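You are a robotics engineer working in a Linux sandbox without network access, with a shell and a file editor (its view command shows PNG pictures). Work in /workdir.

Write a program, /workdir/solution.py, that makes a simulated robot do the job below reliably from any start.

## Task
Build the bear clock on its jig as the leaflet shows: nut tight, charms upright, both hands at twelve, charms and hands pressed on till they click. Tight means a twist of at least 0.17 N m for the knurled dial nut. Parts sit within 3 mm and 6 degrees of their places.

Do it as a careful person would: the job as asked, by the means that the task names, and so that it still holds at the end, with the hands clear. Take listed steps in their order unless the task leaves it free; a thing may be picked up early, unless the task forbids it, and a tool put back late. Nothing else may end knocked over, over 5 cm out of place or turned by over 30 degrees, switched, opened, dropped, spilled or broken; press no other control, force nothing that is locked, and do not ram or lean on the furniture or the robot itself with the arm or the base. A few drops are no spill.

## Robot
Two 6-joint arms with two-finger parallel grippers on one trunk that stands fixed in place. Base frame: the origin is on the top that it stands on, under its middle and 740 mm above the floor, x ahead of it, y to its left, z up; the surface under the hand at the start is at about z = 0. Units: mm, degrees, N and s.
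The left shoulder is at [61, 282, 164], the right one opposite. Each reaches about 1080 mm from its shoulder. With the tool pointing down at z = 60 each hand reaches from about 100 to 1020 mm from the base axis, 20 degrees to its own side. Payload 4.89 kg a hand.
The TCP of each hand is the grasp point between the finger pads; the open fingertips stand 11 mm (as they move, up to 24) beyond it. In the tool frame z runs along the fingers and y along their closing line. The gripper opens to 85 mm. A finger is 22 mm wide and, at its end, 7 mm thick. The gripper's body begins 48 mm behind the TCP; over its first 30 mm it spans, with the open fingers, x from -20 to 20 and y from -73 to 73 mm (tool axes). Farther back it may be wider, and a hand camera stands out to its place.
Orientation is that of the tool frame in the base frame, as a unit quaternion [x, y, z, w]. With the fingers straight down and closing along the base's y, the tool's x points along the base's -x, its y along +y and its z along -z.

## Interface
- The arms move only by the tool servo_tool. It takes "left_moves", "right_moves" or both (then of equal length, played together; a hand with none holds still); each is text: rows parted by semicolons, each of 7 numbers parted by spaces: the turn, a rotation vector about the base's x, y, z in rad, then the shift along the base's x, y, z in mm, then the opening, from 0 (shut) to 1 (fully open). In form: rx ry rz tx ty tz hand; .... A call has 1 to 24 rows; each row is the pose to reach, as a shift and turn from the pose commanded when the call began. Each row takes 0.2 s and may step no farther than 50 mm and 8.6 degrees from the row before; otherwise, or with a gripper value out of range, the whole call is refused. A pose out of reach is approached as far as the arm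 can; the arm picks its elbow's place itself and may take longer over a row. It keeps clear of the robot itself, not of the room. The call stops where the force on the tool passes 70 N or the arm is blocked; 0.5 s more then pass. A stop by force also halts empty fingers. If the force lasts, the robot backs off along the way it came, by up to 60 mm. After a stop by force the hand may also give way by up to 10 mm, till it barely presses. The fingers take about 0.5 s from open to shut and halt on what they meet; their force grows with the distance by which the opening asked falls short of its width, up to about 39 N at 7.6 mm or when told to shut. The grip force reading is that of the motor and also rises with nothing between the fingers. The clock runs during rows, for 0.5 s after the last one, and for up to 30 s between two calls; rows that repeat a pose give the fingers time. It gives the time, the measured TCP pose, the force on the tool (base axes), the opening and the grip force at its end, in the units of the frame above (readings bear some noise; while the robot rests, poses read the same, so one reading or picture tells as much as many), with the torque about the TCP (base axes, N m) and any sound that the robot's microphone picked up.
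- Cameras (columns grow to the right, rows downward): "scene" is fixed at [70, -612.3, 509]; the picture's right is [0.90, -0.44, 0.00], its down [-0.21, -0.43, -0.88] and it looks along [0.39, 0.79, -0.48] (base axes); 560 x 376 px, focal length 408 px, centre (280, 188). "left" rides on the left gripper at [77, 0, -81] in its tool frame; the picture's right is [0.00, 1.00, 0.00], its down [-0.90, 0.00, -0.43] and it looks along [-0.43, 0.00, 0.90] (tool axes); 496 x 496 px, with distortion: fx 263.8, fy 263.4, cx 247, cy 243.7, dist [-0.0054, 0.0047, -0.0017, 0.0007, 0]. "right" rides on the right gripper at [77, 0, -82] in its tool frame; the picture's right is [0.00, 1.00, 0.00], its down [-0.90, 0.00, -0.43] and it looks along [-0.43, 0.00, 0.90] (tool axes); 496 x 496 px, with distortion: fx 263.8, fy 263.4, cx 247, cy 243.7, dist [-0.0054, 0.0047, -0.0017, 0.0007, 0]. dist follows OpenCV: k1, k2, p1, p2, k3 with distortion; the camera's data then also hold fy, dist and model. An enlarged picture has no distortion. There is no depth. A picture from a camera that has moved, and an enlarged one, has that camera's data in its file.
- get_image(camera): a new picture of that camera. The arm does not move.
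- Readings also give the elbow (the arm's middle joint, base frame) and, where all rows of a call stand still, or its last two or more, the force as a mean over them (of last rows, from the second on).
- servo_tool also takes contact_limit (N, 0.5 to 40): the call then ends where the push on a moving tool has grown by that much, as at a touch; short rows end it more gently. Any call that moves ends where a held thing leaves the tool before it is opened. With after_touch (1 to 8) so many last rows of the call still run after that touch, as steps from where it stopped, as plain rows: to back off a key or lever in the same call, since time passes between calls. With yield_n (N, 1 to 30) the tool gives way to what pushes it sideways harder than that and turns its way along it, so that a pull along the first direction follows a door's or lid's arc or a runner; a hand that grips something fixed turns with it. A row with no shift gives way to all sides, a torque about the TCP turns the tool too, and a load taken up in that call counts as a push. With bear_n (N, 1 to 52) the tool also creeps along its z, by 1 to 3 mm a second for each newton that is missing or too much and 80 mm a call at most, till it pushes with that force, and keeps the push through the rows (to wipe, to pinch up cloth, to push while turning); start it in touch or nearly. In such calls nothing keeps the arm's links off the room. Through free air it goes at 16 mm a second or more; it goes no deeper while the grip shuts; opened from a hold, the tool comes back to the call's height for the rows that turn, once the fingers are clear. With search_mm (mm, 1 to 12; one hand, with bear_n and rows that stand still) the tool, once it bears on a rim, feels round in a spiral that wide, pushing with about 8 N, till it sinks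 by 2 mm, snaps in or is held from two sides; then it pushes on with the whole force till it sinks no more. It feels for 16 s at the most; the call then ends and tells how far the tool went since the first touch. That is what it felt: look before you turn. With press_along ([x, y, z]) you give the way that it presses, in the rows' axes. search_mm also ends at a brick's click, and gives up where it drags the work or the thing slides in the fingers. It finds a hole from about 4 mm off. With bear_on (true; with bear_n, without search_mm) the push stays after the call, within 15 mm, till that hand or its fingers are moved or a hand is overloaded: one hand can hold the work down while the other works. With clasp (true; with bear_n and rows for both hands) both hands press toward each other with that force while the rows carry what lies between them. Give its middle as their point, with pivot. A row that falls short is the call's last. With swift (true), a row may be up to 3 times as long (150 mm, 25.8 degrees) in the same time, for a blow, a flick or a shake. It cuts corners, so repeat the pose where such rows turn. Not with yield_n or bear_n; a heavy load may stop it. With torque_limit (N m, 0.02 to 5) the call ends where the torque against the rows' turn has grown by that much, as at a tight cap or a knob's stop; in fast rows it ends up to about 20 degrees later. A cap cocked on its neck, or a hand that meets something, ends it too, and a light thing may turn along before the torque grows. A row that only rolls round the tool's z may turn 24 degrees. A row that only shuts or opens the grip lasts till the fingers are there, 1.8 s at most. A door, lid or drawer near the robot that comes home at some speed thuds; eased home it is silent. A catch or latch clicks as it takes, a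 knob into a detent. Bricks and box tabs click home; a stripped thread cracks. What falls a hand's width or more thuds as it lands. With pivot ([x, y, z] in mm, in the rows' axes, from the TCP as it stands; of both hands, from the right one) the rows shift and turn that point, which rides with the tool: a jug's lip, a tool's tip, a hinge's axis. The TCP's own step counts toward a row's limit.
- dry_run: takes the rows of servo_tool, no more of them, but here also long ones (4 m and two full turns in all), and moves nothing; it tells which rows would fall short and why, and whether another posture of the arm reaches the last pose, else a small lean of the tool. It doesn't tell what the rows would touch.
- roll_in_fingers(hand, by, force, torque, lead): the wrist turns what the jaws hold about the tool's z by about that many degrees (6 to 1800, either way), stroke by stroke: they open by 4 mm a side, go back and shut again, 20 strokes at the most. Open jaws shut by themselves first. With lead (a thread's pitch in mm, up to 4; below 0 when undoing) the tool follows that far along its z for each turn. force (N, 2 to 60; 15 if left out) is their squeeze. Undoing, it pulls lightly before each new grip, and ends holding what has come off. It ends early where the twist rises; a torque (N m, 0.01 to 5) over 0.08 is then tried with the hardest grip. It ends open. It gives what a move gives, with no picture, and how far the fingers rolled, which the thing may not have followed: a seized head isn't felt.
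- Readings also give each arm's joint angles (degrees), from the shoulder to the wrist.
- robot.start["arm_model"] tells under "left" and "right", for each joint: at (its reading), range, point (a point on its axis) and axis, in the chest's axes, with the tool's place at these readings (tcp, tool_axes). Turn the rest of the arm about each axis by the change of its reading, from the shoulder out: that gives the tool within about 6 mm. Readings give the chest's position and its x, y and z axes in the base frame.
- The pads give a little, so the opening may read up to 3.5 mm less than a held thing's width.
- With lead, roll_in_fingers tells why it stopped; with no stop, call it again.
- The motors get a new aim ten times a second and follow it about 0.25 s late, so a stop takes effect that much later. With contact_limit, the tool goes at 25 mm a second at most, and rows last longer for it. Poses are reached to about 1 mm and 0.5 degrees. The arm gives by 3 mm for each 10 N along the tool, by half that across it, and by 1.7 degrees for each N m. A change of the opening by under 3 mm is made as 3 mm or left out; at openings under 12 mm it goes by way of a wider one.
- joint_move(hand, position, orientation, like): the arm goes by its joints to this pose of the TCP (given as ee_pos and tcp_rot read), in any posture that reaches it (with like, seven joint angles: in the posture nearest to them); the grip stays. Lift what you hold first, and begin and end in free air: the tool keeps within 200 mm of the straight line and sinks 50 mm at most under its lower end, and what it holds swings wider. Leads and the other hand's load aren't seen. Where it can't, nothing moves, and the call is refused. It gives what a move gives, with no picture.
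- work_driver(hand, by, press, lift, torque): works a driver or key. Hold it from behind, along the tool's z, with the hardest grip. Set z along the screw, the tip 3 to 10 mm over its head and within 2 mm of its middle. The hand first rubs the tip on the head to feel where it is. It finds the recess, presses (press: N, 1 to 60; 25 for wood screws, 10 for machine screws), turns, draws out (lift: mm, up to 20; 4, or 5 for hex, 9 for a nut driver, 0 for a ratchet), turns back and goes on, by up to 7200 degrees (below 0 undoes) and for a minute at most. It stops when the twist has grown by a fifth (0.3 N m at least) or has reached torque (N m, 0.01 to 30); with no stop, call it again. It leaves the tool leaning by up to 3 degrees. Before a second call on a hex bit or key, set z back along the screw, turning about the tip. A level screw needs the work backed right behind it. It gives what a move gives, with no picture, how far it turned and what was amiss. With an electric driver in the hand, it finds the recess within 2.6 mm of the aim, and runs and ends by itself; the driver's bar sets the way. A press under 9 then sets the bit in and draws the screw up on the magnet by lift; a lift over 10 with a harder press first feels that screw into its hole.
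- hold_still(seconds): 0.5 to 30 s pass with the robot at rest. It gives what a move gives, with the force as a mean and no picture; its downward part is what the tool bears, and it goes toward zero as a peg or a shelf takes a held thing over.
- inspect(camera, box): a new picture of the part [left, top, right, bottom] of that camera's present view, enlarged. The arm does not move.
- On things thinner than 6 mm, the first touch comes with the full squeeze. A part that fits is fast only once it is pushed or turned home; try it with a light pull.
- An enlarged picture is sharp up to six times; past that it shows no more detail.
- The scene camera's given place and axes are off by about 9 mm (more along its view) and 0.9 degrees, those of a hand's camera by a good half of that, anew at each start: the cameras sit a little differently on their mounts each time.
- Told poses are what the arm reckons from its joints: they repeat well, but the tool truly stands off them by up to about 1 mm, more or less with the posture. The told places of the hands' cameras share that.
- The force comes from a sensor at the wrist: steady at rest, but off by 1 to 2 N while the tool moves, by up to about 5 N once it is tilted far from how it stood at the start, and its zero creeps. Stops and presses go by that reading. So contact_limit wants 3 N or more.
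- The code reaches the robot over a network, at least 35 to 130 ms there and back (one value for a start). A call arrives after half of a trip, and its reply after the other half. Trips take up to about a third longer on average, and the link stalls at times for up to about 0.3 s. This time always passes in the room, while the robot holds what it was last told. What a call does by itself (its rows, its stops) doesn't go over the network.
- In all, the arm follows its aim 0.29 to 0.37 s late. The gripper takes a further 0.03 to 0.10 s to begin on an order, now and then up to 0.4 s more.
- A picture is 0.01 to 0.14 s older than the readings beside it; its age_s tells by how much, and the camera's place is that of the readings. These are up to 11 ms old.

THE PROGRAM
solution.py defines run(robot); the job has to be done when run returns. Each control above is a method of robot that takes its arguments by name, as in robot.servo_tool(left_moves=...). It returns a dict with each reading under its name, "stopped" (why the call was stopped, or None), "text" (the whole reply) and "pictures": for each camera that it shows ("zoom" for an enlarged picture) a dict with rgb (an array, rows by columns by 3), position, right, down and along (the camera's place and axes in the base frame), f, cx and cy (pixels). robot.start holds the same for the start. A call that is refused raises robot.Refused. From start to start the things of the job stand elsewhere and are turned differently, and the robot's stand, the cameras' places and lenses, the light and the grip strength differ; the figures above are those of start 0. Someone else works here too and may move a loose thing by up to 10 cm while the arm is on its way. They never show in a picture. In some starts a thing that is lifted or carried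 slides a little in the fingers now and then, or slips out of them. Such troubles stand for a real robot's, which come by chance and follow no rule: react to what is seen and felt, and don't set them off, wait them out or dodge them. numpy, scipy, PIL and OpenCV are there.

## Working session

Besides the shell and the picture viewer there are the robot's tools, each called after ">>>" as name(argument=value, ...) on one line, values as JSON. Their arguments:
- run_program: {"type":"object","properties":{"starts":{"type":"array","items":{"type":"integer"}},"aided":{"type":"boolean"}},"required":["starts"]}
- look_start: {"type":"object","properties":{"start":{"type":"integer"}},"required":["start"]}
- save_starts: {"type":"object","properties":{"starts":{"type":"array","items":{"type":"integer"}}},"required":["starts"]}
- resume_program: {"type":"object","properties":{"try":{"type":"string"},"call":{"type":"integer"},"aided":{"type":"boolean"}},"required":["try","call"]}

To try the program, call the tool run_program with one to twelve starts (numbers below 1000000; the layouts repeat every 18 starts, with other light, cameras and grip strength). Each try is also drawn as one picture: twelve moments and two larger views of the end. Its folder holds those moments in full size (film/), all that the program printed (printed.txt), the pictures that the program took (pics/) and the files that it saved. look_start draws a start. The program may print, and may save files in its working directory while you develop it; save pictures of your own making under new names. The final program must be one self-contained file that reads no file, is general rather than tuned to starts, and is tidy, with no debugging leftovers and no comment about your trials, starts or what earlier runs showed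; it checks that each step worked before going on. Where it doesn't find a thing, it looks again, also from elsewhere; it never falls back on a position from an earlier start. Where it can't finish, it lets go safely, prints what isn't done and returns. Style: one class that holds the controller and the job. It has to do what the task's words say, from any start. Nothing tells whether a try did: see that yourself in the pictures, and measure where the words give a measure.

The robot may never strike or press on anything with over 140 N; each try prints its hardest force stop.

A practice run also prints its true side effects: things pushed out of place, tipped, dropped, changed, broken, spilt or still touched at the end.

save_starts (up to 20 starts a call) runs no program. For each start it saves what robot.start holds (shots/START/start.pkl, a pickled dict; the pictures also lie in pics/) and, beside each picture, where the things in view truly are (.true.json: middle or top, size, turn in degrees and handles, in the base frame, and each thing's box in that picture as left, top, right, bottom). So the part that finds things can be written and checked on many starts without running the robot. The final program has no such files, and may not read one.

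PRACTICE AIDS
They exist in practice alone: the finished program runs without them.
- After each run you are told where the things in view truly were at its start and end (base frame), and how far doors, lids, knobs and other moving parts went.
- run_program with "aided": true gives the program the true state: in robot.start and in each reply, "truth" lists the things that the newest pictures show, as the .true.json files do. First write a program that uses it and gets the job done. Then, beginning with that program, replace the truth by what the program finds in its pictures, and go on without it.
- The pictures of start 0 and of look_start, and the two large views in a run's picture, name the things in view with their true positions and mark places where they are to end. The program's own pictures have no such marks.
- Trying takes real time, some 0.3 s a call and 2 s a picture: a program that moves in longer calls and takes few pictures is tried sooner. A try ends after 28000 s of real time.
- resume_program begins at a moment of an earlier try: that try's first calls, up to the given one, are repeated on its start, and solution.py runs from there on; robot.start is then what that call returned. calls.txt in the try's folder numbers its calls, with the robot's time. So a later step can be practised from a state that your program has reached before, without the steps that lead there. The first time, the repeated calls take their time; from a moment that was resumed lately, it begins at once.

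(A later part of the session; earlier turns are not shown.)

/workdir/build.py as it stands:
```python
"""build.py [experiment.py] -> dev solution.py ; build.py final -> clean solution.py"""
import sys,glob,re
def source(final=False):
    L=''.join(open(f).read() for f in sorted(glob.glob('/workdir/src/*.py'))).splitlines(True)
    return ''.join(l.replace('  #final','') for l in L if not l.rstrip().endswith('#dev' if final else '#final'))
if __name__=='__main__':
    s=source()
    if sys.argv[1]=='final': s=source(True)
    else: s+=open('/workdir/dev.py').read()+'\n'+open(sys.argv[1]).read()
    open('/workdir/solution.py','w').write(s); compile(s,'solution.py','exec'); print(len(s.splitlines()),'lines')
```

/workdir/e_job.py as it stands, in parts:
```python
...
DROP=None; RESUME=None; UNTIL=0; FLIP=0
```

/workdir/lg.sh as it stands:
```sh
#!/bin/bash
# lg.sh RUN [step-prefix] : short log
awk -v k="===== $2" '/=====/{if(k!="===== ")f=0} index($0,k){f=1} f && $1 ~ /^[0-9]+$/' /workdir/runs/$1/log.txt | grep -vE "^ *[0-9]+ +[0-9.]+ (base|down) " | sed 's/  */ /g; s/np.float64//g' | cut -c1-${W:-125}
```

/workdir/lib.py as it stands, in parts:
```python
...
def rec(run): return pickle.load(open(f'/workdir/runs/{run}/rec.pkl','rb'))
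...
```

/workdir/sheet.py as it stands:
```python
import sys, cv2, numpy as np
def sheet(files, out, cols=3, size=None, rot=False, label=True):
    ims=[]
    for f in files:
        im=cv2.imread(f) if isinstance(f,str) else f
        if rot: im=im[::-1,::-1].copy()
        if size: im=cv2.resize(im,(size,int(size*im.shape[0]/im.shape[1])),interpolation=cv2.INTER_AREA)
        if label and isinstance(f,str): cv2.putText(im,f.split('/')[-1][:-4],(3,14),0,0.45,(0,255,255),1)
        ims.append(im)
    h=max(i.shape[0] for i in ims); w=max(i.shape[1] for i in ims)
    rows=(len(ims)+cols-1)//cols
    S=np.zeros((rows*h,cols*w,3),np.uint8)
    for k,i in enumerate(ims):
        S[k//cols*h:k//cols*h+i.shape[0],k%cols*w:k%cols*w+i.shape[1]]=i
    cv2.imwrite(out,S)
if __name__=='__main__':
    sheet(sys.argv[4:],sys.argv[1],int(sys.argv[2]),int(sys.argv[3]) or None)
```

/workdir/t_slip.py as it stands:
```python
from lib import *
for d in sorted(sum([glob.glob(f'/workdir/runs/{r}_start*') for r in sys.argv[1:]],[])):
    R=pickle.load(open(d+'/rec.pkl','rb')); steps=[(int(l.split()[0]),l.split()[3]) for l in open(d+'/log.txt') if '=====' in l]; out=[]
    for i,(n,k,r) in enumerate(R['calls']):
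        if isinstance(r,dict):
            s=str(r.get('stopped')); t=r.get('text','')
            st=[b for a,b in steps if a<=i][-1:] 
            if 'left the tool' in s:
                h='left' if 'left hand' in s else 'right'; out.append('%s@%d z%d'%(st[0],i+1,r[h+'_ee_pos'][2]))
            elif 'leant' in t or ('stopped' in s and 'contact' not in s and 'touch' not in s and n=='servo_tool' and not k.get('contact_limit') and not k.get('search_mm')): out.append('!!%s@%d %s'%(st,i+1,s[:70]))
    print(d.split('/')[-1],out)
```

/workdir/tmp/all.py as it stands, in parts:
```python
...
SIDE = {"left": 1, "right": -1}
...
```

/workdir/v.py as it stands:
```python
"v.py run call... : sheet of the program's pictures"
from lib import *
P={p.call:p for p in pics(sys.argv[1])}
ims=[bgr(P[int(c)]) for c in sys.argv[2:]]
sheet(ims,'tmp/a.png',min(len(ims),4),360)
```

>>> run_program(starts=[73,74,75,76,77,78,79,80])

```text
start 73: the program ran to its end; ended at 341 s after 191 calls; force stops 1, the hardest at 70 N; side effects: none; picture: runs/037_start73/film.png
truly, at the start (base frame, mm): clock movement middle [576.0, -38.0, 27.0], turned -69.0 degrees; bear dial middle [269.0, 533.0, 65.0], turned -85.0 degrees; knurled dial nut middle [460.0, 188.0, 5.0], turned 64.0 degrees; pegged bear middle [298.0, 128.0, 9.0], turned -156.0 degrees; pegged bear middle [230.0, 13.0, 16.0], turned -85.0 degrees; pegged bear middle [230.0, -43.0, 16.0], turned -97.0 degrees; pegged bear middle [230.0, -99.0, 16.0], turned -84.0 degrees; pegged heart middle [552.0, 273.0, 9.0], turned -31.0 degrees; pegged heart middle [159.0, -27.0, 9.0], turned -61.0 degrees; pegged heart middle [118.0, 27.0, 9.0], turned 173.0 degrees; pegged star middle [292.0, -186.0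, 9.0], turned 87.0 degrees; pegged star middle [340.0, -213.0, 9.0], turned 97.0 degrees; pegged star middle [488.0, 270.0, 9.0], turned -9.0 degrees; pegged star middle [427.0, 135.0, 9.0], turned -115.0 degrees; hour hand middle [476.0, 27.0, 5.0], turned 43.0 degrees; minute hand middle [497.0, -157.0, 6.0], turned 127.0 degrees
truly, at the end (base frame, mm): clock movement middle [315.0, 259.0, 73.0], turned -90.0 degrees; bear dial middle [256.0, 335.0, 99.0], turned -163.0 degrees; knurled dial nut middle [460.0, 188.0, 5.0], turned 64.0 degrees; pegged bear middle [298.0, 128.0, 9.0], turned -156.0 degrees; pegged bear middle [230.0, 13.0, 16.0], turned -85.0 degrees; pegged bear middle [230.0, -43.0, 16.0], turned -97.0 degrees; pegged bear middle [230.0, -99.0, 16.0], turned -84.0 degrees; pegged heart middle [552.0, 273.0, 9.0], turned -31.0 degrees; pegged heart middle [75.0, 112.0, 9.0], turned 131.0 degrees; pegged heart middle [159.0, -27.0, 9.0], turned -61.0 degrees; pegged heart middle [118.0, 27.0, 9.0], turned 173.0 degrees; pegged star middle [292.0, -186.0, 9.0], turned 87.0 degrees; pegged star middle [340.0, -213.0, 9.0], turned 97.0 degrees; pegged star middle [488.0, 270.0, 9.0], turned -9.0 degrees; pegged star middle [427.0, 135.0, 9.0], turned -115.0 degrees; hour hand middle [476.0, 27.0, 5.0], turned 43.0 degrees
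Stopped, as the dial is nowhere to be seen. Not done: dial.
done 1 clock 341.1
cpu 52 s

start 74: the program ran to its end; ended at 339 s after 212 calls; force stops 0; side effects: none; picture: runs/037_start74/film.png
truly, at the start (base frame, mm): clock movement middle [440.0, 178.0, 27.0], turned 161.0 degrees; bear dial middle [340.0, 636.0, 65.0], turned -106.0 degrees; knurled dial nut middle [529.0, 44.0, 5.0], turned -115.0 degrees; pegged bear middle [284.0, 206.0, 10.0], turned -86.0 degrees; pegged bear middle [230.0, 113.0, 16.0], turned -85.0 degrees; pegged bear middle [230.0, 57.0, 16.0], turned -97.0 degrees; pegged bear middle [251.0, -76.0, 9.0], turned 1.0 degrees; pegged heart middle [452.0, 283.0, 9.0], turned -77.0 degrees; pegged heart middle [541.0, -42.0, 9.0], turned 8.0 degrees; pegged heart middle [526.0, 97.0, 9.0], turned -2.0 degrees; pegged star middle [177.0, 254.0, 9.0], turned -95.0 degrees; pegged star middle [120.0, 118.0, 9.0], turned 90.0 degrees; pegged star middle [459.0, 91.0, 9.0], turned -9.0 degrees; pegged star middle [563.0, 158.0, 9.0], turned 2.0 degrees; hour hand middle [463.0, 29.0, 5.0], turned -69.0 degrees; minute hand middle [473.0, -39.0, 6.0], turned -128.0 degrees
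truly, at the end (base frame, mm): clock movement middle [316.0, 359.0, 73.0], turned -90.0 degrees; bear dial middle [308.0, 359.0, 67.0], turned -90.0 degrees; knurled dial nut middle [529.0, 44.0, 5.0], turned -115.0 degrees; pegged bear middle [284.0, 206.0, 10.0], turned -86.0 degrees; pegged bear middle [230.0, 113.0, 16.0], turned -85.0 degrees; pegged bear middle [230.0, 57.0, 16.0], turned -97.0 degrees; pegged bear middle [251.0, -76.0, 9.0], turned 1.0 degrees; pegged heart middle [395.0, 127.0, 12.0], turned 83.0 degrees; pegged heart middle [452.0, 283.0, 9.0], turned -77.0 degrees; pegged heart middle [541.0, -42.0, 9.0], turned 8.0 degrees; pegged heart middle [526.0, 97.0, 9.0], turned -2.0 degrees; pegged star middle [401.0, -122.0, 9.0], turned -59.0 degrees; pegged star middle [120.0, 118.0, 9.0], turned 90.0 degrees; pegged star middle [459.0, 91.0, 9.0], turned -9.0 degrees; pegged star middle [563.0, 158.0, 9.0], turned 2.0 degrees; hour hand middle [463.0, 29.0, 5.0], turned -69.0 degrees
The clock is built.
done 2 clock 339.4
cpu 23 s

start 75: the program ran to its end; ended at 330 s after 224 calls; force stops 0; side effects: none; picture: runs/037_start75/film.png
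truly, at the start (base frame, mm): clock movement middle [582.0, -278.0, 27.0], turned 148.0 degrees; bear dial middle [496.0, 447.0, 5.0], turned 141.0 degrees; knurled dial nut middle [433.0, -30.0, 5.0], turned -98.0 degrees; pegged bear middle [240.0, -253.0, 10.0], turned -4.0 degrees; pegged heart middle [426.0, 148.0, 8.0], turned 31.0 degrees; pegged heart middle [500.0, 217.0, 9.0], turned -42.0 degrees; pegged star middle [469.0, 50.0, 9.0], turned -84.0 degrees; pegged star middle [555.0, -68.0, 9.0], turned -32.0 degrees; hour hand middle [490.0, -53.0, 5.0], turned 38.0 degrees; minute hand middle [618.0, -121.0, 6.0], turned -22.0 degrees; leaflet middle [686.0, 180.0, 133.0], turned -90.0 degrees; thumb nut middle [435.0, -380.0, 7.0], turned -90.0 degrees; thumb nut middle [375.0, -380.0, 7.0], turned -90.0 degrees; bridge bar middle [400.0, -450.0, 6.0], turned -90.0 degrees; bridge bar middle [400.0, -520.0, 6.0], turned -90.0 degrees; top bearing middle [305.0, -380.0, 16.0], turned -95.0 degrees
truly, at the end (base frame, mm): clock movement middle [317.0, 160.0, 73.0], turned -90.0 degrees; bear dial middle [410.0, 58.0, 48.0], turned -128.0 degrees; knurled dial nut middle [463.0, -40.0, 5.0], turned -79.0 degrees; pegged bear middle [96.0, 96.0, 9.0], turned -20.0 degrees; pegged bear middle [233.0, -104.0, 16.0], turned -84.0 degrees; pegged bear middle [235.0, -160.0, 16.0], turned -95.0 degrees; pegged bear middle [240.0, -253.0, 10.0], turned -4.0 degrees; pegged heart middle [93.0, -37.0, 9.0], turned -152.0 degrees; pegged heart middle [426.0, 148.0, 8.0], turned 31.0 degrees; pegged heart middle [500.0, 217.0, 9.0], turned -42.0 degrees; pegged heart middle [322.0, -259.0, 9.0], turned -142.0 degrees; pegged star middle [573.0, 0.0, 9.0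], turned -40.0 degrees; pegged star middle [555.0, -68.0, 9.0], turned -32.0 degrees; pegged star middle [127.0, -124.0, 9.0], turned 130.0 degrees; pegged star middle [265.0, -6.0, 8.0], turned 36.0 degrees; hour hand middle [491.0, -53.0, 5.0], turned 34.0 degrees
Stopped, as the dial does not go on to the movement. Not done: dial.
done 1 clock 329.7
cpu 20 s

start 76: the program ran to its end; ended at 305 s after 200 calls; force stops 0; side effects: none; picture: runs/037_start76/film.png
truly, at the start (base frame, mm): clock movement middle [537.0, 124.0, 27.0], turned 107.0 degrees; bear dial middle [232.0, 639.0, 65.0], turned -90.0 degrees; knurled dial nut middle [424.0, 83.0, 5.0], turned 0.0 degrees; pegged bear middle [77.0, 179.0, 9.0], turned -16.0 degrees; pegged bear middle [133.0, 198.0, 9.0], turned -60.0 degrees; pegged bear middle [230.0, 57.0, 16.0], turned -97.0 degrees; pegged bear middle [108.0, 11.0, 9.0], turned -104.0 degrees; pegged heart middle [65.0, 70.0, 9.0], turned 157.0 degrees; pegged heart middle [316.0, 211.0, 9.0], turned -4.0 degrees; pegged heart middle [125.0, 84.0, 9.0], turned 138.0 degrees; pegged heart middle [234.0, -86.0, 9.0], turned 43.0 degrees; pegged star middle [454.0, 162.0, 9.0], turned -88.0 degrees; pegged star middle [495.0, 247.0, 9.0], turned 132.0 degrees; pegged star middle [175.0, 343.0, 8.0], turned 45.0 degrees; pegged star middle [261.0, 208.0, 10.0], turned -147.0 degrees; hour hand middle [441.0, 41.0, 5.0], turned -80.0 degrees
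truly, at the end (base frame, mm): clock movement middle [316.0, 359.0, 73.0], turned -90.0 degrees; bear dial middle [308.0, 359.0, 67.0], turned -90.0 degrees; knurled dial nut middle [424.0, 83.0, 5.0], turned 0.0 degrees; pegged bear middle [77.0, 179.0, 9.0], turned -16.0 degrees; pegged bear middle [133.0, 198.0, 9.0], turned -60.0 degrees; pegged bear middle [230.0, 57.0, 16.0], turned -97.0 degrees; pegged bear middle [108.0, 11.0, 9.0], turned -104.0 degrees; pegged heart middle [65.0, 70.0, 9.0], turned 157.0 degrees; pegged heart middle [316.0, 211.0, 9.0], turned -4.0 degrees; pegged heart middle [125.0, 84.0, 9.0], turned 138.0 degrees; pegged heart middle [234.0, -86.0, 9.0], turned 43.0 degrees; pegged star middle [454.0, 162.0, 9.0], turned -88.0 degrees; pegged star middle [495.0, 247.0, 9.0], turned 132.0 degrees; pegged star middle [580.0, 21.0, 9.0], turned -47.0 degrees; pegged star middle [261.0, 208.0, 10.0], turned -147.0 degrees; hour hand middle [441.0, 41.0, 5.0], turned -80.0 degrees
The clock is built.
done 2 clock 304.6
cpu 19 s

start 77: the program ran to its end; ended at 428 s after 268 calls; force stops 0; side effects: pressed on mill frame with the arm or base; picture: runs/037_start77/film.png
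truly, at the start (base frame, mm): clock movement middle [476.0, 118.0, 27.0], turned 98.0 degrees; bear dial middle [382.0, 505.0, 65.0], turned -89.0 degrees; knurled dial nut middle [399.0, 107.0, 5.0], turned 174.0 degrees; pegged bear middle [89.0, 50.0, 9.0], turned 56.0 degrees; pegged bear middle [180.0, 7.0, 16.0], turned -97.0 degrees; pegged bear middle [101.0, -66.0, 9.0], turned 74.0 degrees; pegged heart middle [274.0, -150.0, 9.0], turned 94.0 degrees; pegged heart middle [381.0, 250.0, 8.0], turned 22.0 degrees; pegged heart middle [406.0, 190.0, 9.0], turned -177.0 degrees; pegged heart middle [374.0, 60.0, 9.0], turned -3.0 degrees; pegged star middle [396.0, 370.0, 9.0], turned 11.0 degrees; pegged star middle [74.0, -121.0, 9.0], turned -153.0 degrees; pegged star middle [59.0, 232.0, 9.0], turned -22.0 degrees; hour hand middle [378.0, -22.0, 5.0], turned -81.0 degrees; minute hand middle [547.0, -61.0, 6.0], turned -142.0 degrees; wooden block middle [384.0, 505.0, 30.0], turned -89.0 degrees
truly, at the end (base frame, mm): clock movement middle [267.0, 310.0, 73.0], turned -90.0 degrees; bear dial middle [259.0, 310.0, 67.0], turned -89.0 degrees; knurled dial nut middle [399.0, 107.0, 5.0], turned 174.0 degrees; pegged bear middle [141.0, 95.0, 9.0], turned 94.0 degrees; pegged bear middle [89.0, 50.0, 9.0], turned 56.0 degrees; pegged bear middle [180.0, 7.0, 16.0], turned -97.0 degrees; pegged bear middle [101.0, -66.0, 9.0], turned 74.0 degrees; pegged heart middle [274.0, -150.0, 9.0], turned 94.0 degrees; pegged heart middle [381.0, 250.0, 8.0], turned 22.0 degrees; pegged heart middle [406.0, 190.0, 9.0], turned -177.0 degrees; pegged heart middle [374.0, 60.0, 9.0], turned -3.0 degrees; pegged star middle [481.0, 52.0, 9.0], turned -24.0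 degrees; pegged star middle [396.0, 370.0, 9.0], turned 11.0 degrees; pegged star middle [74.0, -121.0, 9.0], turned -153.0 degrees; pegged star middle [59.0, 232.0, 9.0], turned -22.0 degrees; hour hand middle [378.0, -22.0, 5.0], turned -81.0 degrees
The clock is built.
done 2 clock 428.4
cpu 35 s

start 78: the program ran to its end; ended at 279 s after 167 calls; force stops 0; side effects: none; picture: runs/037_start78/film.png
truly, at the start (base frame, mm): clock movement middle [449.0, 711.0, 27.0], turned -132.0 degrees; bear dial middle [320.0, 1053.0, 65.0], turned -80.0 degrees; knurled dial nut middle [425.0, 622.0, 5.0], turned -57.0 degrees; pegged bear middle [156.0, 676.0, 9.0], turned 30.0 degrees; pegged bear middle [193.0, 404.0, 9.0], turned -73.0 degrees; pegged heart middle [534.0, 485.0, 9.0], turned -2.0 degrees; pegged heart middle [414.0, 525.0, 9.0], turned 158.0 degrees; pegged heart middle [481.0, 439.0, 9.0], turned 150.0 degrees; pegged heart middle [281.0, 337.0, 9.0], turned -79.0 degrees; pegged star middle [432.0, 834.0, 9.0], turned -108.0 degrees; pegged star middle [429.0, 341.0, 9.0], turned -53.0 degrees; pegged star middle [354.0, 561.0, 9.0], turned -65.0 degrees; pegged star middle [368.0, 656.0, 9.0], turned 94.0 degrees; hour hand middle [507.0, 527.0, 5.0], turned -77.0 degrees; minute hand middle [412.0, 454.0, 6.0], turned 177.0 degrees; wooden block middle [322.0, 1053.0, 30.0], turned -80.0 degrees
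truly, at the end (base frame, mm): clock movement middle [266.0, 810.0, 73.0], turned -90.0 degrees; bear dial middle [257.0, 810.0, 67.0], turned -90.0 degrees; knurled dial nut middle [425.0, 622.0, 5.0], turned -57.0 degrees; pegged bear middle [156.0, 676.0, 9.0], turned 30.0 degrees; pegged bear middle [193.0, 404.0, 9.0], turned -73.0 degrees; pegged heart middle [534.0, 485.0, 9.0], turned -2.0 degrees; pegged heart middle [414.0, 525.0, 9.0], turned 158.0 degrees; pegged heart middle [481.0, 439.0, 9.0], turned 150.0 degrees; pegged heart middle [281.0, 337.0, 9.0], turned -79.0 degrees; pegged star middle [432.0, 834.0, 9.0], turned -108.0 degrees; pegged star middle [429.0, 341.0, 9.0], turned -53.0 degrees; pegged star middle [354.0, 561.0, 9.0], turned -65.0 degrees; pegged star middle [368.0, 656.0, 9.0], turned 94.0 degrees; hour hand middle [507.0, 527.0, 5.0], turned -77.0 degrees; minute hand middle [412.0, 454.0, 6.0], turned 177.0 degrees
The clock is built.
done 2 clock 279.4
cpu 19 s

start 79: the program ran to its end; ended at 267 s after 170 calls; force stops 0; side effects: none; picture: runs/037_start79/film.png
truly, at the start (base frame, mm): clock movement middle [270.0, 241.0, 27.0], turned -91.0 degrees; bear dial middle [149.0, 1027.0, 65.0], turned -65.0 degrees; knurled dial nut middle [411.0, 532.0, 5.0], turned 64.0 degrees; pegged bear middle [83.0, 670.0, 9.0], turned -35.0 degrees; pegged bear middle [180.0, 407.0, 16.0], turned -97.0 degrees; pegged bear middle [180.0, 351.0, 16.0], turned -84.0 degrees; pegged heart middle [169.0, 275.0, 9.0], turned 20.0 degrees; pegged heart middle [487.0, 475.0, 9.0], turned -86.0 degrees; pegged star middle [459.0, 426.0, 8.0], turned -27.0 degrees; pegged star middle [351.0, 545.0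, 9.0], turned -159.0 degrees; pegged star middle [438.0, 679.0, 9.0], turned 80.0 degrees; pegged star middle [433.0, 622.0, 9.0], turned -102.0 degrees; minute hand middle [499.0, 330.0, 6.0], turned 132.0 degrees; leaflet middle [649.0, -160.0, 133.0], turned -90.0 degrees; wooden block middle [150.0, 1028.0, 30.0], turned -65.0 degrees; crank middle [363.0, -341.0, 10.0], turned 0.0 degrees
truly, at the end (base frame, mm): bear dial middle [258.0, 711.0, 67.0], turned -89.0 degrees; knurled dial nut middle [411.0, 532.0, 5.0], turned 64.0 degrees; pegged bear middle [83.0, 670.0, 9.0], turned -35.0 degrees; pegged bear middle [180.0, 463.0, 16.0], turned -85.0 degrees; pegged bear middle [180.0, 407.0, 16.0], turned -97.0 degrees; pegged bear middle [180.0, 351.0, 16.0], turned -84.0 degrees; pegged heart middle [169.0, 275.0, 9.0], turned 20.0 degrees; pegged heart middle [487.0, 475.0, 9.0], turned -86.0 degrees; pegged star middle [459.0, 426.0, 8.0], turned -27.0 degrees; pegged star middle [351.0, 545.0, 9.0], turned -159.0 degrees; pegged star middle [438.0, 679.0, 9.0], turned 80.0 degrees; pegged star middle [433.0, 622.0, 9.0], turned -102.0 degrees; minute hand middle [499.0, 330.0, 6.0], turned 132.0 degrees
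The clock is built.
done 2 clock 266.5
cpu 21 s

start 80: the program ran to its end; ended at 313 s after 192 calls; force stops 0; side effects: none; picture: runs/037_start80/film.png
truly, at the start (base frame, mm): clock movement middle [450.0, 169.0, 27.0], turned -87.0 degrees; knurled dial nut middle [476.0, 82.0, 5.0], turned -106.0 degrees; pegged bear middle [170.0, 197.0, 9.0], turned -14.0 degrees; pegged bear middle [113.0, 176.0, 9.0], turned 142.0 degrees; pegged bear middle [153.0, -24.0, 9.0], turned -13.0 degrees; pegged heart middle [302.0, 237.0, 8.0], turned 37.0 degrees; pegged heart middle [435.0, 329.0, 9.0], turned 2.0 degrees; pegged heart middle [86.0, -42.0, 9.0], turned -85.0 degrees; pegged heart middle [421.0, 78.0, 9.0], turned -19.0 degrees; pegged star middle [540.0, 139.0, 9.0], turned 94.0 degrees; pegged star middle [537.0, 33.0, 9.0], turned 122.0 degrees; pegged star middle [500.0, 312.0, 9.0], turned -151.0 degrees; pegged star middle [359.0, 217.0, 9.0], turned 47.0 degrees; hour hand middle [451.0, 23.0, 5.0], turned -79.0 degrees; minute hand middle [392.0, -71.0, 6.0], turned -66.0 degrees; leaflet middle [698.0, 355.0, 133.0], turned -91.0 degrees
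truly, at the end (base frame, mm): clock movement middle [316.0, 360.0, 73.0], turned -91.0 degrees; bear dial middle [308.0, 360.0, 67.0], turned -91.0 degrees; knurled dial nut middle [476.0, 82.0, 5.0], turned -106.0 degrees; pegged bear middle [170.0, 197.0, 9.0], turned -14.0 degrees; pegged bear middle [113.0, 176.0, 9.0], turned 142.0 degrees; pegged bear middle [97.0, 103.0, 9.0], turned 42.0 degrees; pegged bear middle [153.0, -24.0, 9.0], turned -13.0 degrees; pegged heart middle [302.0, 237.0, 8.0], turned 37.0 degrees; pegged heart middle [435.0, 329.0, 9.0], turned 2.0 degrees; pegged heart middle [86.0, -42.0, 9.0], turned -85.0 degrees; pegged heart middle [421.0, 78.0, 9.0], turned -19.0 degrees; pegged star middle [540.0, 139.0, 9.0], turned 94.0 degrees; pegged star middle [537.0, 33.0, 9.0], turned 122.0 degrees; pegged star middle [500.0, 312.0, 9.0], turned -151.0 degrees; pegged star middle [359.0, 217.0, 9.0], turned 47.0 degrees; hour hand middle [451.0, 23.0, 5.0], turned -79.0 degrees
The clock is built.
done 2 clock 312.7
cpu 23 s
```

```bash
cd /workdir
for s in 73 75 77; do echo == $s; W=110 ./lg.sh 037_start$s dial | grep -v "dial held\|examined\|standoff\|shut" | awk '{k=$3 $4; if(k!=p) print; p=k}' | head -24; done; grep -c "TEST DROP" runs/037*/log.txt | tr '\n' ' '; python3 t_slip.py 037 | cut -c1-250
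```

```text
== 73
 84 127.3 ===== dial
 93 146.6 spindle 0.59 (0.4 0.7 0.8 yaw 0.8 tilt 0.0)
 99 155.9 dial again 0.85 (266.8 531.8 70.1 yaw -85.1 tilt 0.2)
 99 155.9 dial grip left False 0 (79.5 90.6 0.5 yaw 48.8 tilt 25.0)
 108 171.9 TEST DROP [363.6 460.5 144.5]
 116 184.4 dial again 0.09 (266.0 532.2 67.7 yaw -85.1 tilt 1.7)
 116 184.4 dial [(1.57), (1.47), (1.36)] (320.3 542.3 53.9 yaw -78.3 tilt 23.0)
 116 184.4 block 0.75 (726.7 773.3 0.0 yaw 0.7 tilt 0.0)
 116 184.4 dial grip left True 0.3 (78.8 89.8 11.2 yaw 48.8 tilt 0.0)
 127 202.4 dial again 0.05 (321.0 541.2 58.1 yaw -76.2 tilt 22.4)
 127 202.4 dial [(1.36), (1.54), (1.71)] (412.3 529.3 10.0 yaw -84.2 tilt 0.1)
 127 202.4 dial grip left True 0 (78.8 89.8 11.2 yaw 48.8 tilt 0.0)
 151 250.8 dial again 0.14 (158.4 382.4 38.2 yaw -1.0 tilt 5.3)
 151 250.8 dial [0.0, 0.0, 0.0] (0.0 0.0 0.0 yaw 0.0 tilt 0.0)
== 75
 80 122.5 ===== dial
 88 139.5 spindle 0.68 (-0.2 0.4 0.7 yaw -1.1 tilt 0.0)
 94 147.2 dial again 0.99 (498.8 448.3 10.0 yaw 141.1 tilt 0.1)
 94 147.2 dial grip left True 0 (-78.8 89.8 11.2 yaw 131.2 tilt 0.0)
 106 173.5 TEST DROP [293.3 111.5 363.2]
 108 176.7 MOVE FAILED left dropped 94.16 20.47 e: [0.3, 0.3, -0.9]
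 116 186.9 dial again 0.1 (184.1 68.1 35.7 yaw 1.8 tilt 1.2)
 116 186.9 dial [(1.4), (1.47), (1.39)] (408.6 56.3 53.7 yaw -127.9 tilt 21.4)
 116 186.9 dial grip left True 0 (78.8 89.8 11.2 yaw 48.8 tilt 0.0)
 130 207.6 dial again 0.96 (408.6 56.1 54.3 yaw -127.9 tilt 21.5)
 130 207.6 dial grip left True 0 (78.8 89.8 11.2 yaw 48.8 tilt 0.0)
 144 225.0 dial again 0.95 (408.6 56.4 54.1 yaw -127.9 tilt 21.4)
 144 225.0 dial grip left True 0 (78.8 89.8 11.2 yaw 48.8 tilt 0.0)
 158 242.4 dial again 0.95 (408.7 56.2 54.2 yaw -127.8 tilt 21.5)
 158 242.4 dial grip left True 0 (78.8 89.8 11.2 yaw 48.8 tilt 0.0)
 172 260.1 dial again 0.96 (408.4 56.3 54.3 yaw -127.8 tilt 21.5)
 172 260.1 dial grip left True 0 (78.8 89.8 11.2 yaw 48.8 tilt 0.0)
 186 277.5 dial again 0.94 (408.5 56.2 54.2 yaw -127.8 tilt 21.5)
 186 277.5 dial grip left True 0 (78.8 89.8 11.2 yaw 48.8 tilt 0.0)
 200 294.9 dial again 0.95 (408.6 56.1 54.3 yaw -127.8 tilt 21.5)
 200 294.9 dial grip left True 0 (78.8 89.8 11.2 yaw 48.8 tilt 0.0)
 214 312.5 dial again 0.96 (408.4 56.2 54.2 yaw -127.8 tilt 21.5)
 214 312.5 dial grip left True 0 (78.8 89.8 11.2 yaw 48.8 tilt 0.0)
== 77
 122 198.0 ===== dial
 128 205.7 MAKE ROOM star [227.62 491.01 10. ] True
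 128 205.7 grip left False cost 20.64 dir 0 pitch 20.0 own 5.55
 141 234.7 RECOVER star [229.41 489.5 0. ] None
 153 255.1 MAKE ROOM star [238.72 497.24 10. ] True
 153 255.1 grip left False cost 20.45 dir 126 pitch 20.0 own 4.25
 158 261.8 RECOVER star [234.04 493.77 1.42] None
 170 278.6 spindle 0.63 (-0.2 0.6 0.4 yaw 0.6 tilt 0.0)
 176 286.5 dial again 0.92 (379.4 505.3 70.1 yaw -89.1 tilt 0.1)
 176 286.5 dial grip left False 0 (79.5 90.6 0.5 yaw 48.8 tilt 25.0)
 188 304.2 TEST DROP [458.6 388.6 148.3]
 190 307.6 MOVE FAILED left dropped 192.45 1.91 que: [0.01, 0.15, -0.01]
 198 317.9 dial again 0.08 (370.4 464.7 34.5 yaw 0.9 tilt 0.8)
 198 317.9 dial [(1.76), (1.45), 0.0] (371.8 462.1 70.8 yaw -91.4 tilt 0.9)
 198 317.9 dial grip left False 0 (79.5 90.6 0.5 yaw 48.8 tilt 25.0)
 236 372.4 dial again 0.88 (256.3 310.7 72.1 yaw -89.2 tilt 0.2)
 248 391.6 MAKE ROOM star [239.63 498.35 10. ] True
 248 391.6 grip left True cost 10.01 dir -36 pitch 0.0 own 1.75
 260 409.4 held 0.78 0.78 [ 0.2 0.45 -0.72] [-0. 0. 1.35]
 262 415.8 set down [480. 50.3 0. ] short 0 lean -0.0 drop 0.0
runs/037_start73/log.txt:1 runs/037_start74/log.txt:1 runs/037_start75/log.txt:1 runs/037_start76/log.txt:1 runs/037_start77/log.txt:1 runs/037_start78/log.txt:1 runs/037_start79/log.txt:1 runs/037_start80/log.txt:1 037_start73 ["!!['dial']@138 None", "!!['dial']@140 stopped in row 5 (left hand): the force on the tool passed its limit a", "!!['dial']@144 None"]
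037_start74 []
037_start75 []
037_start76 []
037_start77 ['!![]@15 stopped in row 8 (right hand): the arm was blocked (upper arm on somet', '!![]@16 stopped in row 2 (right hand): the arm was blocked (upper arm on somet', '!![]@17 None', '!![]@21 stopped in row 16 (right hand): the arm was bloc
037_start78 []
037_start79 []
037_start80 ["!!['dial']@156 None"]
```

```bash
cd /workdir && export OMP_NUM_THREADS=1 && awk '$1<70 && $1 ~ /^[0-9]+$/' runs/037_start77/log.txt | cut -c1-130; echo; awk '$1<57 && $1 ~ /^[0-9]+$/' runs/031_start77/log.txt | cut -c1-130; python3 - <<'E'
from lib import *
R=rec('037_start77')
for c in range(0,34):
    n,k,r=R['calls'][c]
    if n=='servo_tool': print(c+1,[h for h in SIDE if h+'_moves' in k],r['right_ee_pos'],r['right_elbow'],r['right_joint angles'][:2],str(r['stopped'])[:75])
E
python3 v.py 037_start77 4 7 10 13
```

```text
   4    7.5 jig 0.0
   7   12.2 jig 0.97
  15   29.4 MOVE FAILED right stopped in row 8 (right hand): the arm was blocked (upper arm on something outside); the commanded p
  16   30.4 MOVE FAILED right stopped in row 2 (right hand): the arm was blocked (upper arm on something outside); the commanded p
  21   43.5 MOVE FAILED right stopped in row 16 (right hand): the arm was blocked (upper arm on something outside); the commanded 
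  22   44.4 MOVE FAILED right stopped in row 2 (right hand): the arm was blocked (upper arm on something outside); the commanded p
  23   45.5 MOVE FAILED right stopped in row 2 (right hand): the arm was blocked (upper arm on something outside); the commanded p
  24   46.5 MOVE FAILED right stopped in row 2 (right hand): the arm was blocked (upper arm on something outside); the commanded p
  25   47.4 MOVE FAILED right stopped in row 2 (right hand): the arm was blocked (upper arm on something outside); the commanded p
  26   48.4 MOVE FAILED right stopped in row 2 (right hand): the arm was blocked (upper arm on something outside); the commanded p
  27   49.4 MOVE FAILED right stopped in row 2 (right hand): the arm was blocked (upper arm on something outside); the commanded p
  28   50.3 MOVE FAILED right stopped in row 2 (right hand): the arm was blocked (upper arm on something outside); the commanded p
  29   51.3 MOVE FAILED right stopped in row 2 (right hand): the arm was blocked (upper arm on something outside); the commanded p
  29   51.3 calibrated right 0.12 (191.2 -565.8 0.0 yaw 0.3 tilt 0.0) [-10.73   5.01 -18.65]
  34   63.3 jig 0.88
  49   90.6 calibrated left 0.69 (255.4 310.3 0.0 yaw 90.1 tilt 0.0) [-3.79  0.68 10.14]
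  67  113.6 leaflet 0.69 (572.0 304.0 0.0 yaw -90.0 tilt 0.0)
  67  113.6 dial [np.float64(1.8), np.float64(1.6), np.float64(1.49)] (379.2 505.1 70.0 yaw -89.1 tilt 0.1)
  67  113.6 rack 1.29 (235.7 35.4 0.0 yaw 90.0 tilt 0.0)

   4    7.5 jig 0.92
  19   27.3 calibrated left 0.71 (255.4 310.1 0.0 yaw 89.9 tilt 0.0) [-4.1   0.91 10.41]
  37   49.2 leaflet 0.7 (572.0 304.0 0.0 yaw -90.0 tilt 0.0)
  37   49.2 dial [np.float64(1.77), np.float64(1.57), np.float64(1.45)] (379.4 505.2 69.9 yaw -89.3 tilt 0.0)
  37   49.2 rack 1.06 (235.7 35.6 0.0 yaw 90.0 tilt 0.0)
  53   82.0 calibrated right 0.67 (255.0 309.4 0.0 yaw -90.1 tilt 0.0) [-3.47  1.04  0.22]
  53   82.0 ===== movement
1 ['right'] [-74.3, -254.5, 636.8] [53.0, -579.0, 558.1] [89.9, -22.0] None
2 ['left'] [-74.3, -254.3, 636.8] [53.0, -579.0, 558.1] [89.9, -22.0] None
5 ['left'] [-74.3, -254.3, 636.8] [53.0, -579.0, 558.1] [89.9, -22.0] None
8 ['left'] [-74.2, -254.2, 636.8] [53.0, -579.0, 558.1] [89.9, -22.0] None
9 ['right'] [298.3, -520.3, 416.9] [-83.0, -289.9, 543.0] [-40.3, -27.0] None
12 ['right'] [335.2, -506.4, 270.9] [-46.9, -355.1, 569.9] [-27.9, -17.1] None
15 ['right'] [211.0, -577.4, 303.3] [10.0, -188.9, 517.1] [-76.2, -33.8] stopped in row 8 (right hand): the arm was blocked (upper arm on something 
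16 ['right'] [211.0, -577.2, 303.8] [10.0, -188.9, 517.1] [-76.2, -33.8] stopped in row 2 (right hand): the arm was blocked (upper arm on something 
17 ['right'] [152.4, -400.7, 437.4] [-288.0, -391.1, 406.0] [-3.7, -55.3] None
18 ['right'] [153.1, -400.9, 270.9] [-334.2, -386.0, 319.9] [-3.8, -68.5] None
21 ['right'] [197.3, -516.9, 539.3] [11.9, -194.1, 521.0] [-76.1, -32.9] stopped in row 16 (right hand): the arm was blocked (upper arm on something
22 ['right'] [197.8, -517.6, 537.5] [11.9, -194.1, 521.0] [-76.2, -32.9] stopped in row 2 (right hand): the arm was blocked (upper arm on something 
23 ['right'] [198.5, -518.2, 536.9] [11.9, -194.1, 521.0] [-76.2, -32.9] stopped in row 2 (right hand): the arm was blocked (upper arm on something 
24 ['right'] [198.9, -519.0, 535.2] [11.9, -194.1, 521.0] [-76.2, -32.9] stopped in row 2 (right hand): the arm was blocked (upper arm on something 
25 ['right'] [199.1, -519.2, 534.5] [11.9, -194.1, 521.0] [-76.2, -32.9] stopped in row 2 (right hand): the arm was blocked (upper arm on something 
26 ['right'] [199.3, -519.4, 534.1] [11.9, -194.1, 521.0] [-76.2, -32.9] stopped in row 2 (right hand): the arm was blocked (upper arm on something 
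27 ['right'] [199.9, -519.8, 532.5] [11.9, -194.1, 521.0] [-76.2, -32.9] stopped in row 2 (right hand): the arm was blocked (upper arm on something 
28 ['right'] [200.1, -519.8, 532.0] [11.9, -194.1, 521.0] [-76.2, -32.9] stopped in row 2 (right hand): the arm was blocked (upper arm on something 
29 ['right'] [200.4, -520.1, 531.5] [11.9, -194.1, 521.0] [-76.2, -32.9] stopped in row 2 (right hand): the arm was blocked (upper arm on something 
30 ['right'] [-73.7, -254.6, 637.5] [52.9, -579.0, 557.9] [89.9, -22.0] None
31 ['left'] [-73.6, -254.4, 637.6] [52.9, -579.0, 557.9] [89.8, -22.0] None
32 ['left'] [-73.6, -254.4, 637.6] [52.9, -579.0, 557.9] [89.8, -22.0] NoneTraceback (most recent call last):
  File "/workdir/v.py", line 4, in <module>
    ims=[bgr(P[int(c)]) for c in sys.argv[2:]]
             ~^^^^^^^^
KeyError: 10
```

```bash
cd /workdir && ls && wc -l src/*.py
```

```text
L.sh
__pycache__
build.py
c.py
core0.py
dev.py
e_data.py
e_dry.py
e_job.py
e_survey.py
ed.py
exp.py
job.sh
last.py
lg.sh
lib.py
m_dial.py
m_dial2.py
m_jig.py
m_jig2.py
m_mov.py
m_mov2.py
m_nest.py
m_parts.py
m_peg.py
m_rack.py
m_rack2.py
m_shape.py
m_shape2.py
pics
runs
sheet.py
shots
solution.py
src
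st.sh
start0
t_block.py
t_cem.py
t_close.py
t_col.py
t_dbg.py
t_dial.py
t_dry.py
t_dry2.py
t_fit.py
t_hard.py
t_hard2.py
t_hard3.py
t_hard4.py
t_hard5.py
t_heard.py
t_held.py
t_hue.py
t_hue2.py
t_ins.py
t_kin.py
t_lay.py
t_mos.py
t_mot.py
t_mov.py
t_re.py
t_s1.py
t_s2.py
t_self.py
t_self2.py
t_sight.py
t_slip.py
t_stat.py
t_stat2.py
t_x.py
tmp
v.py
vis0.py
   208 src/a_head.py
   235 src/b_models.py
   359 src/c_vision.py
   275 src/d_motion.py
    94 src/e_survey.py
   137 src/f_parts.py
   268 src/g_grasp.py
   177 src/h_fit.py
   148 src/i_dial.py
    97 src/j_job.py
  1998 total
```

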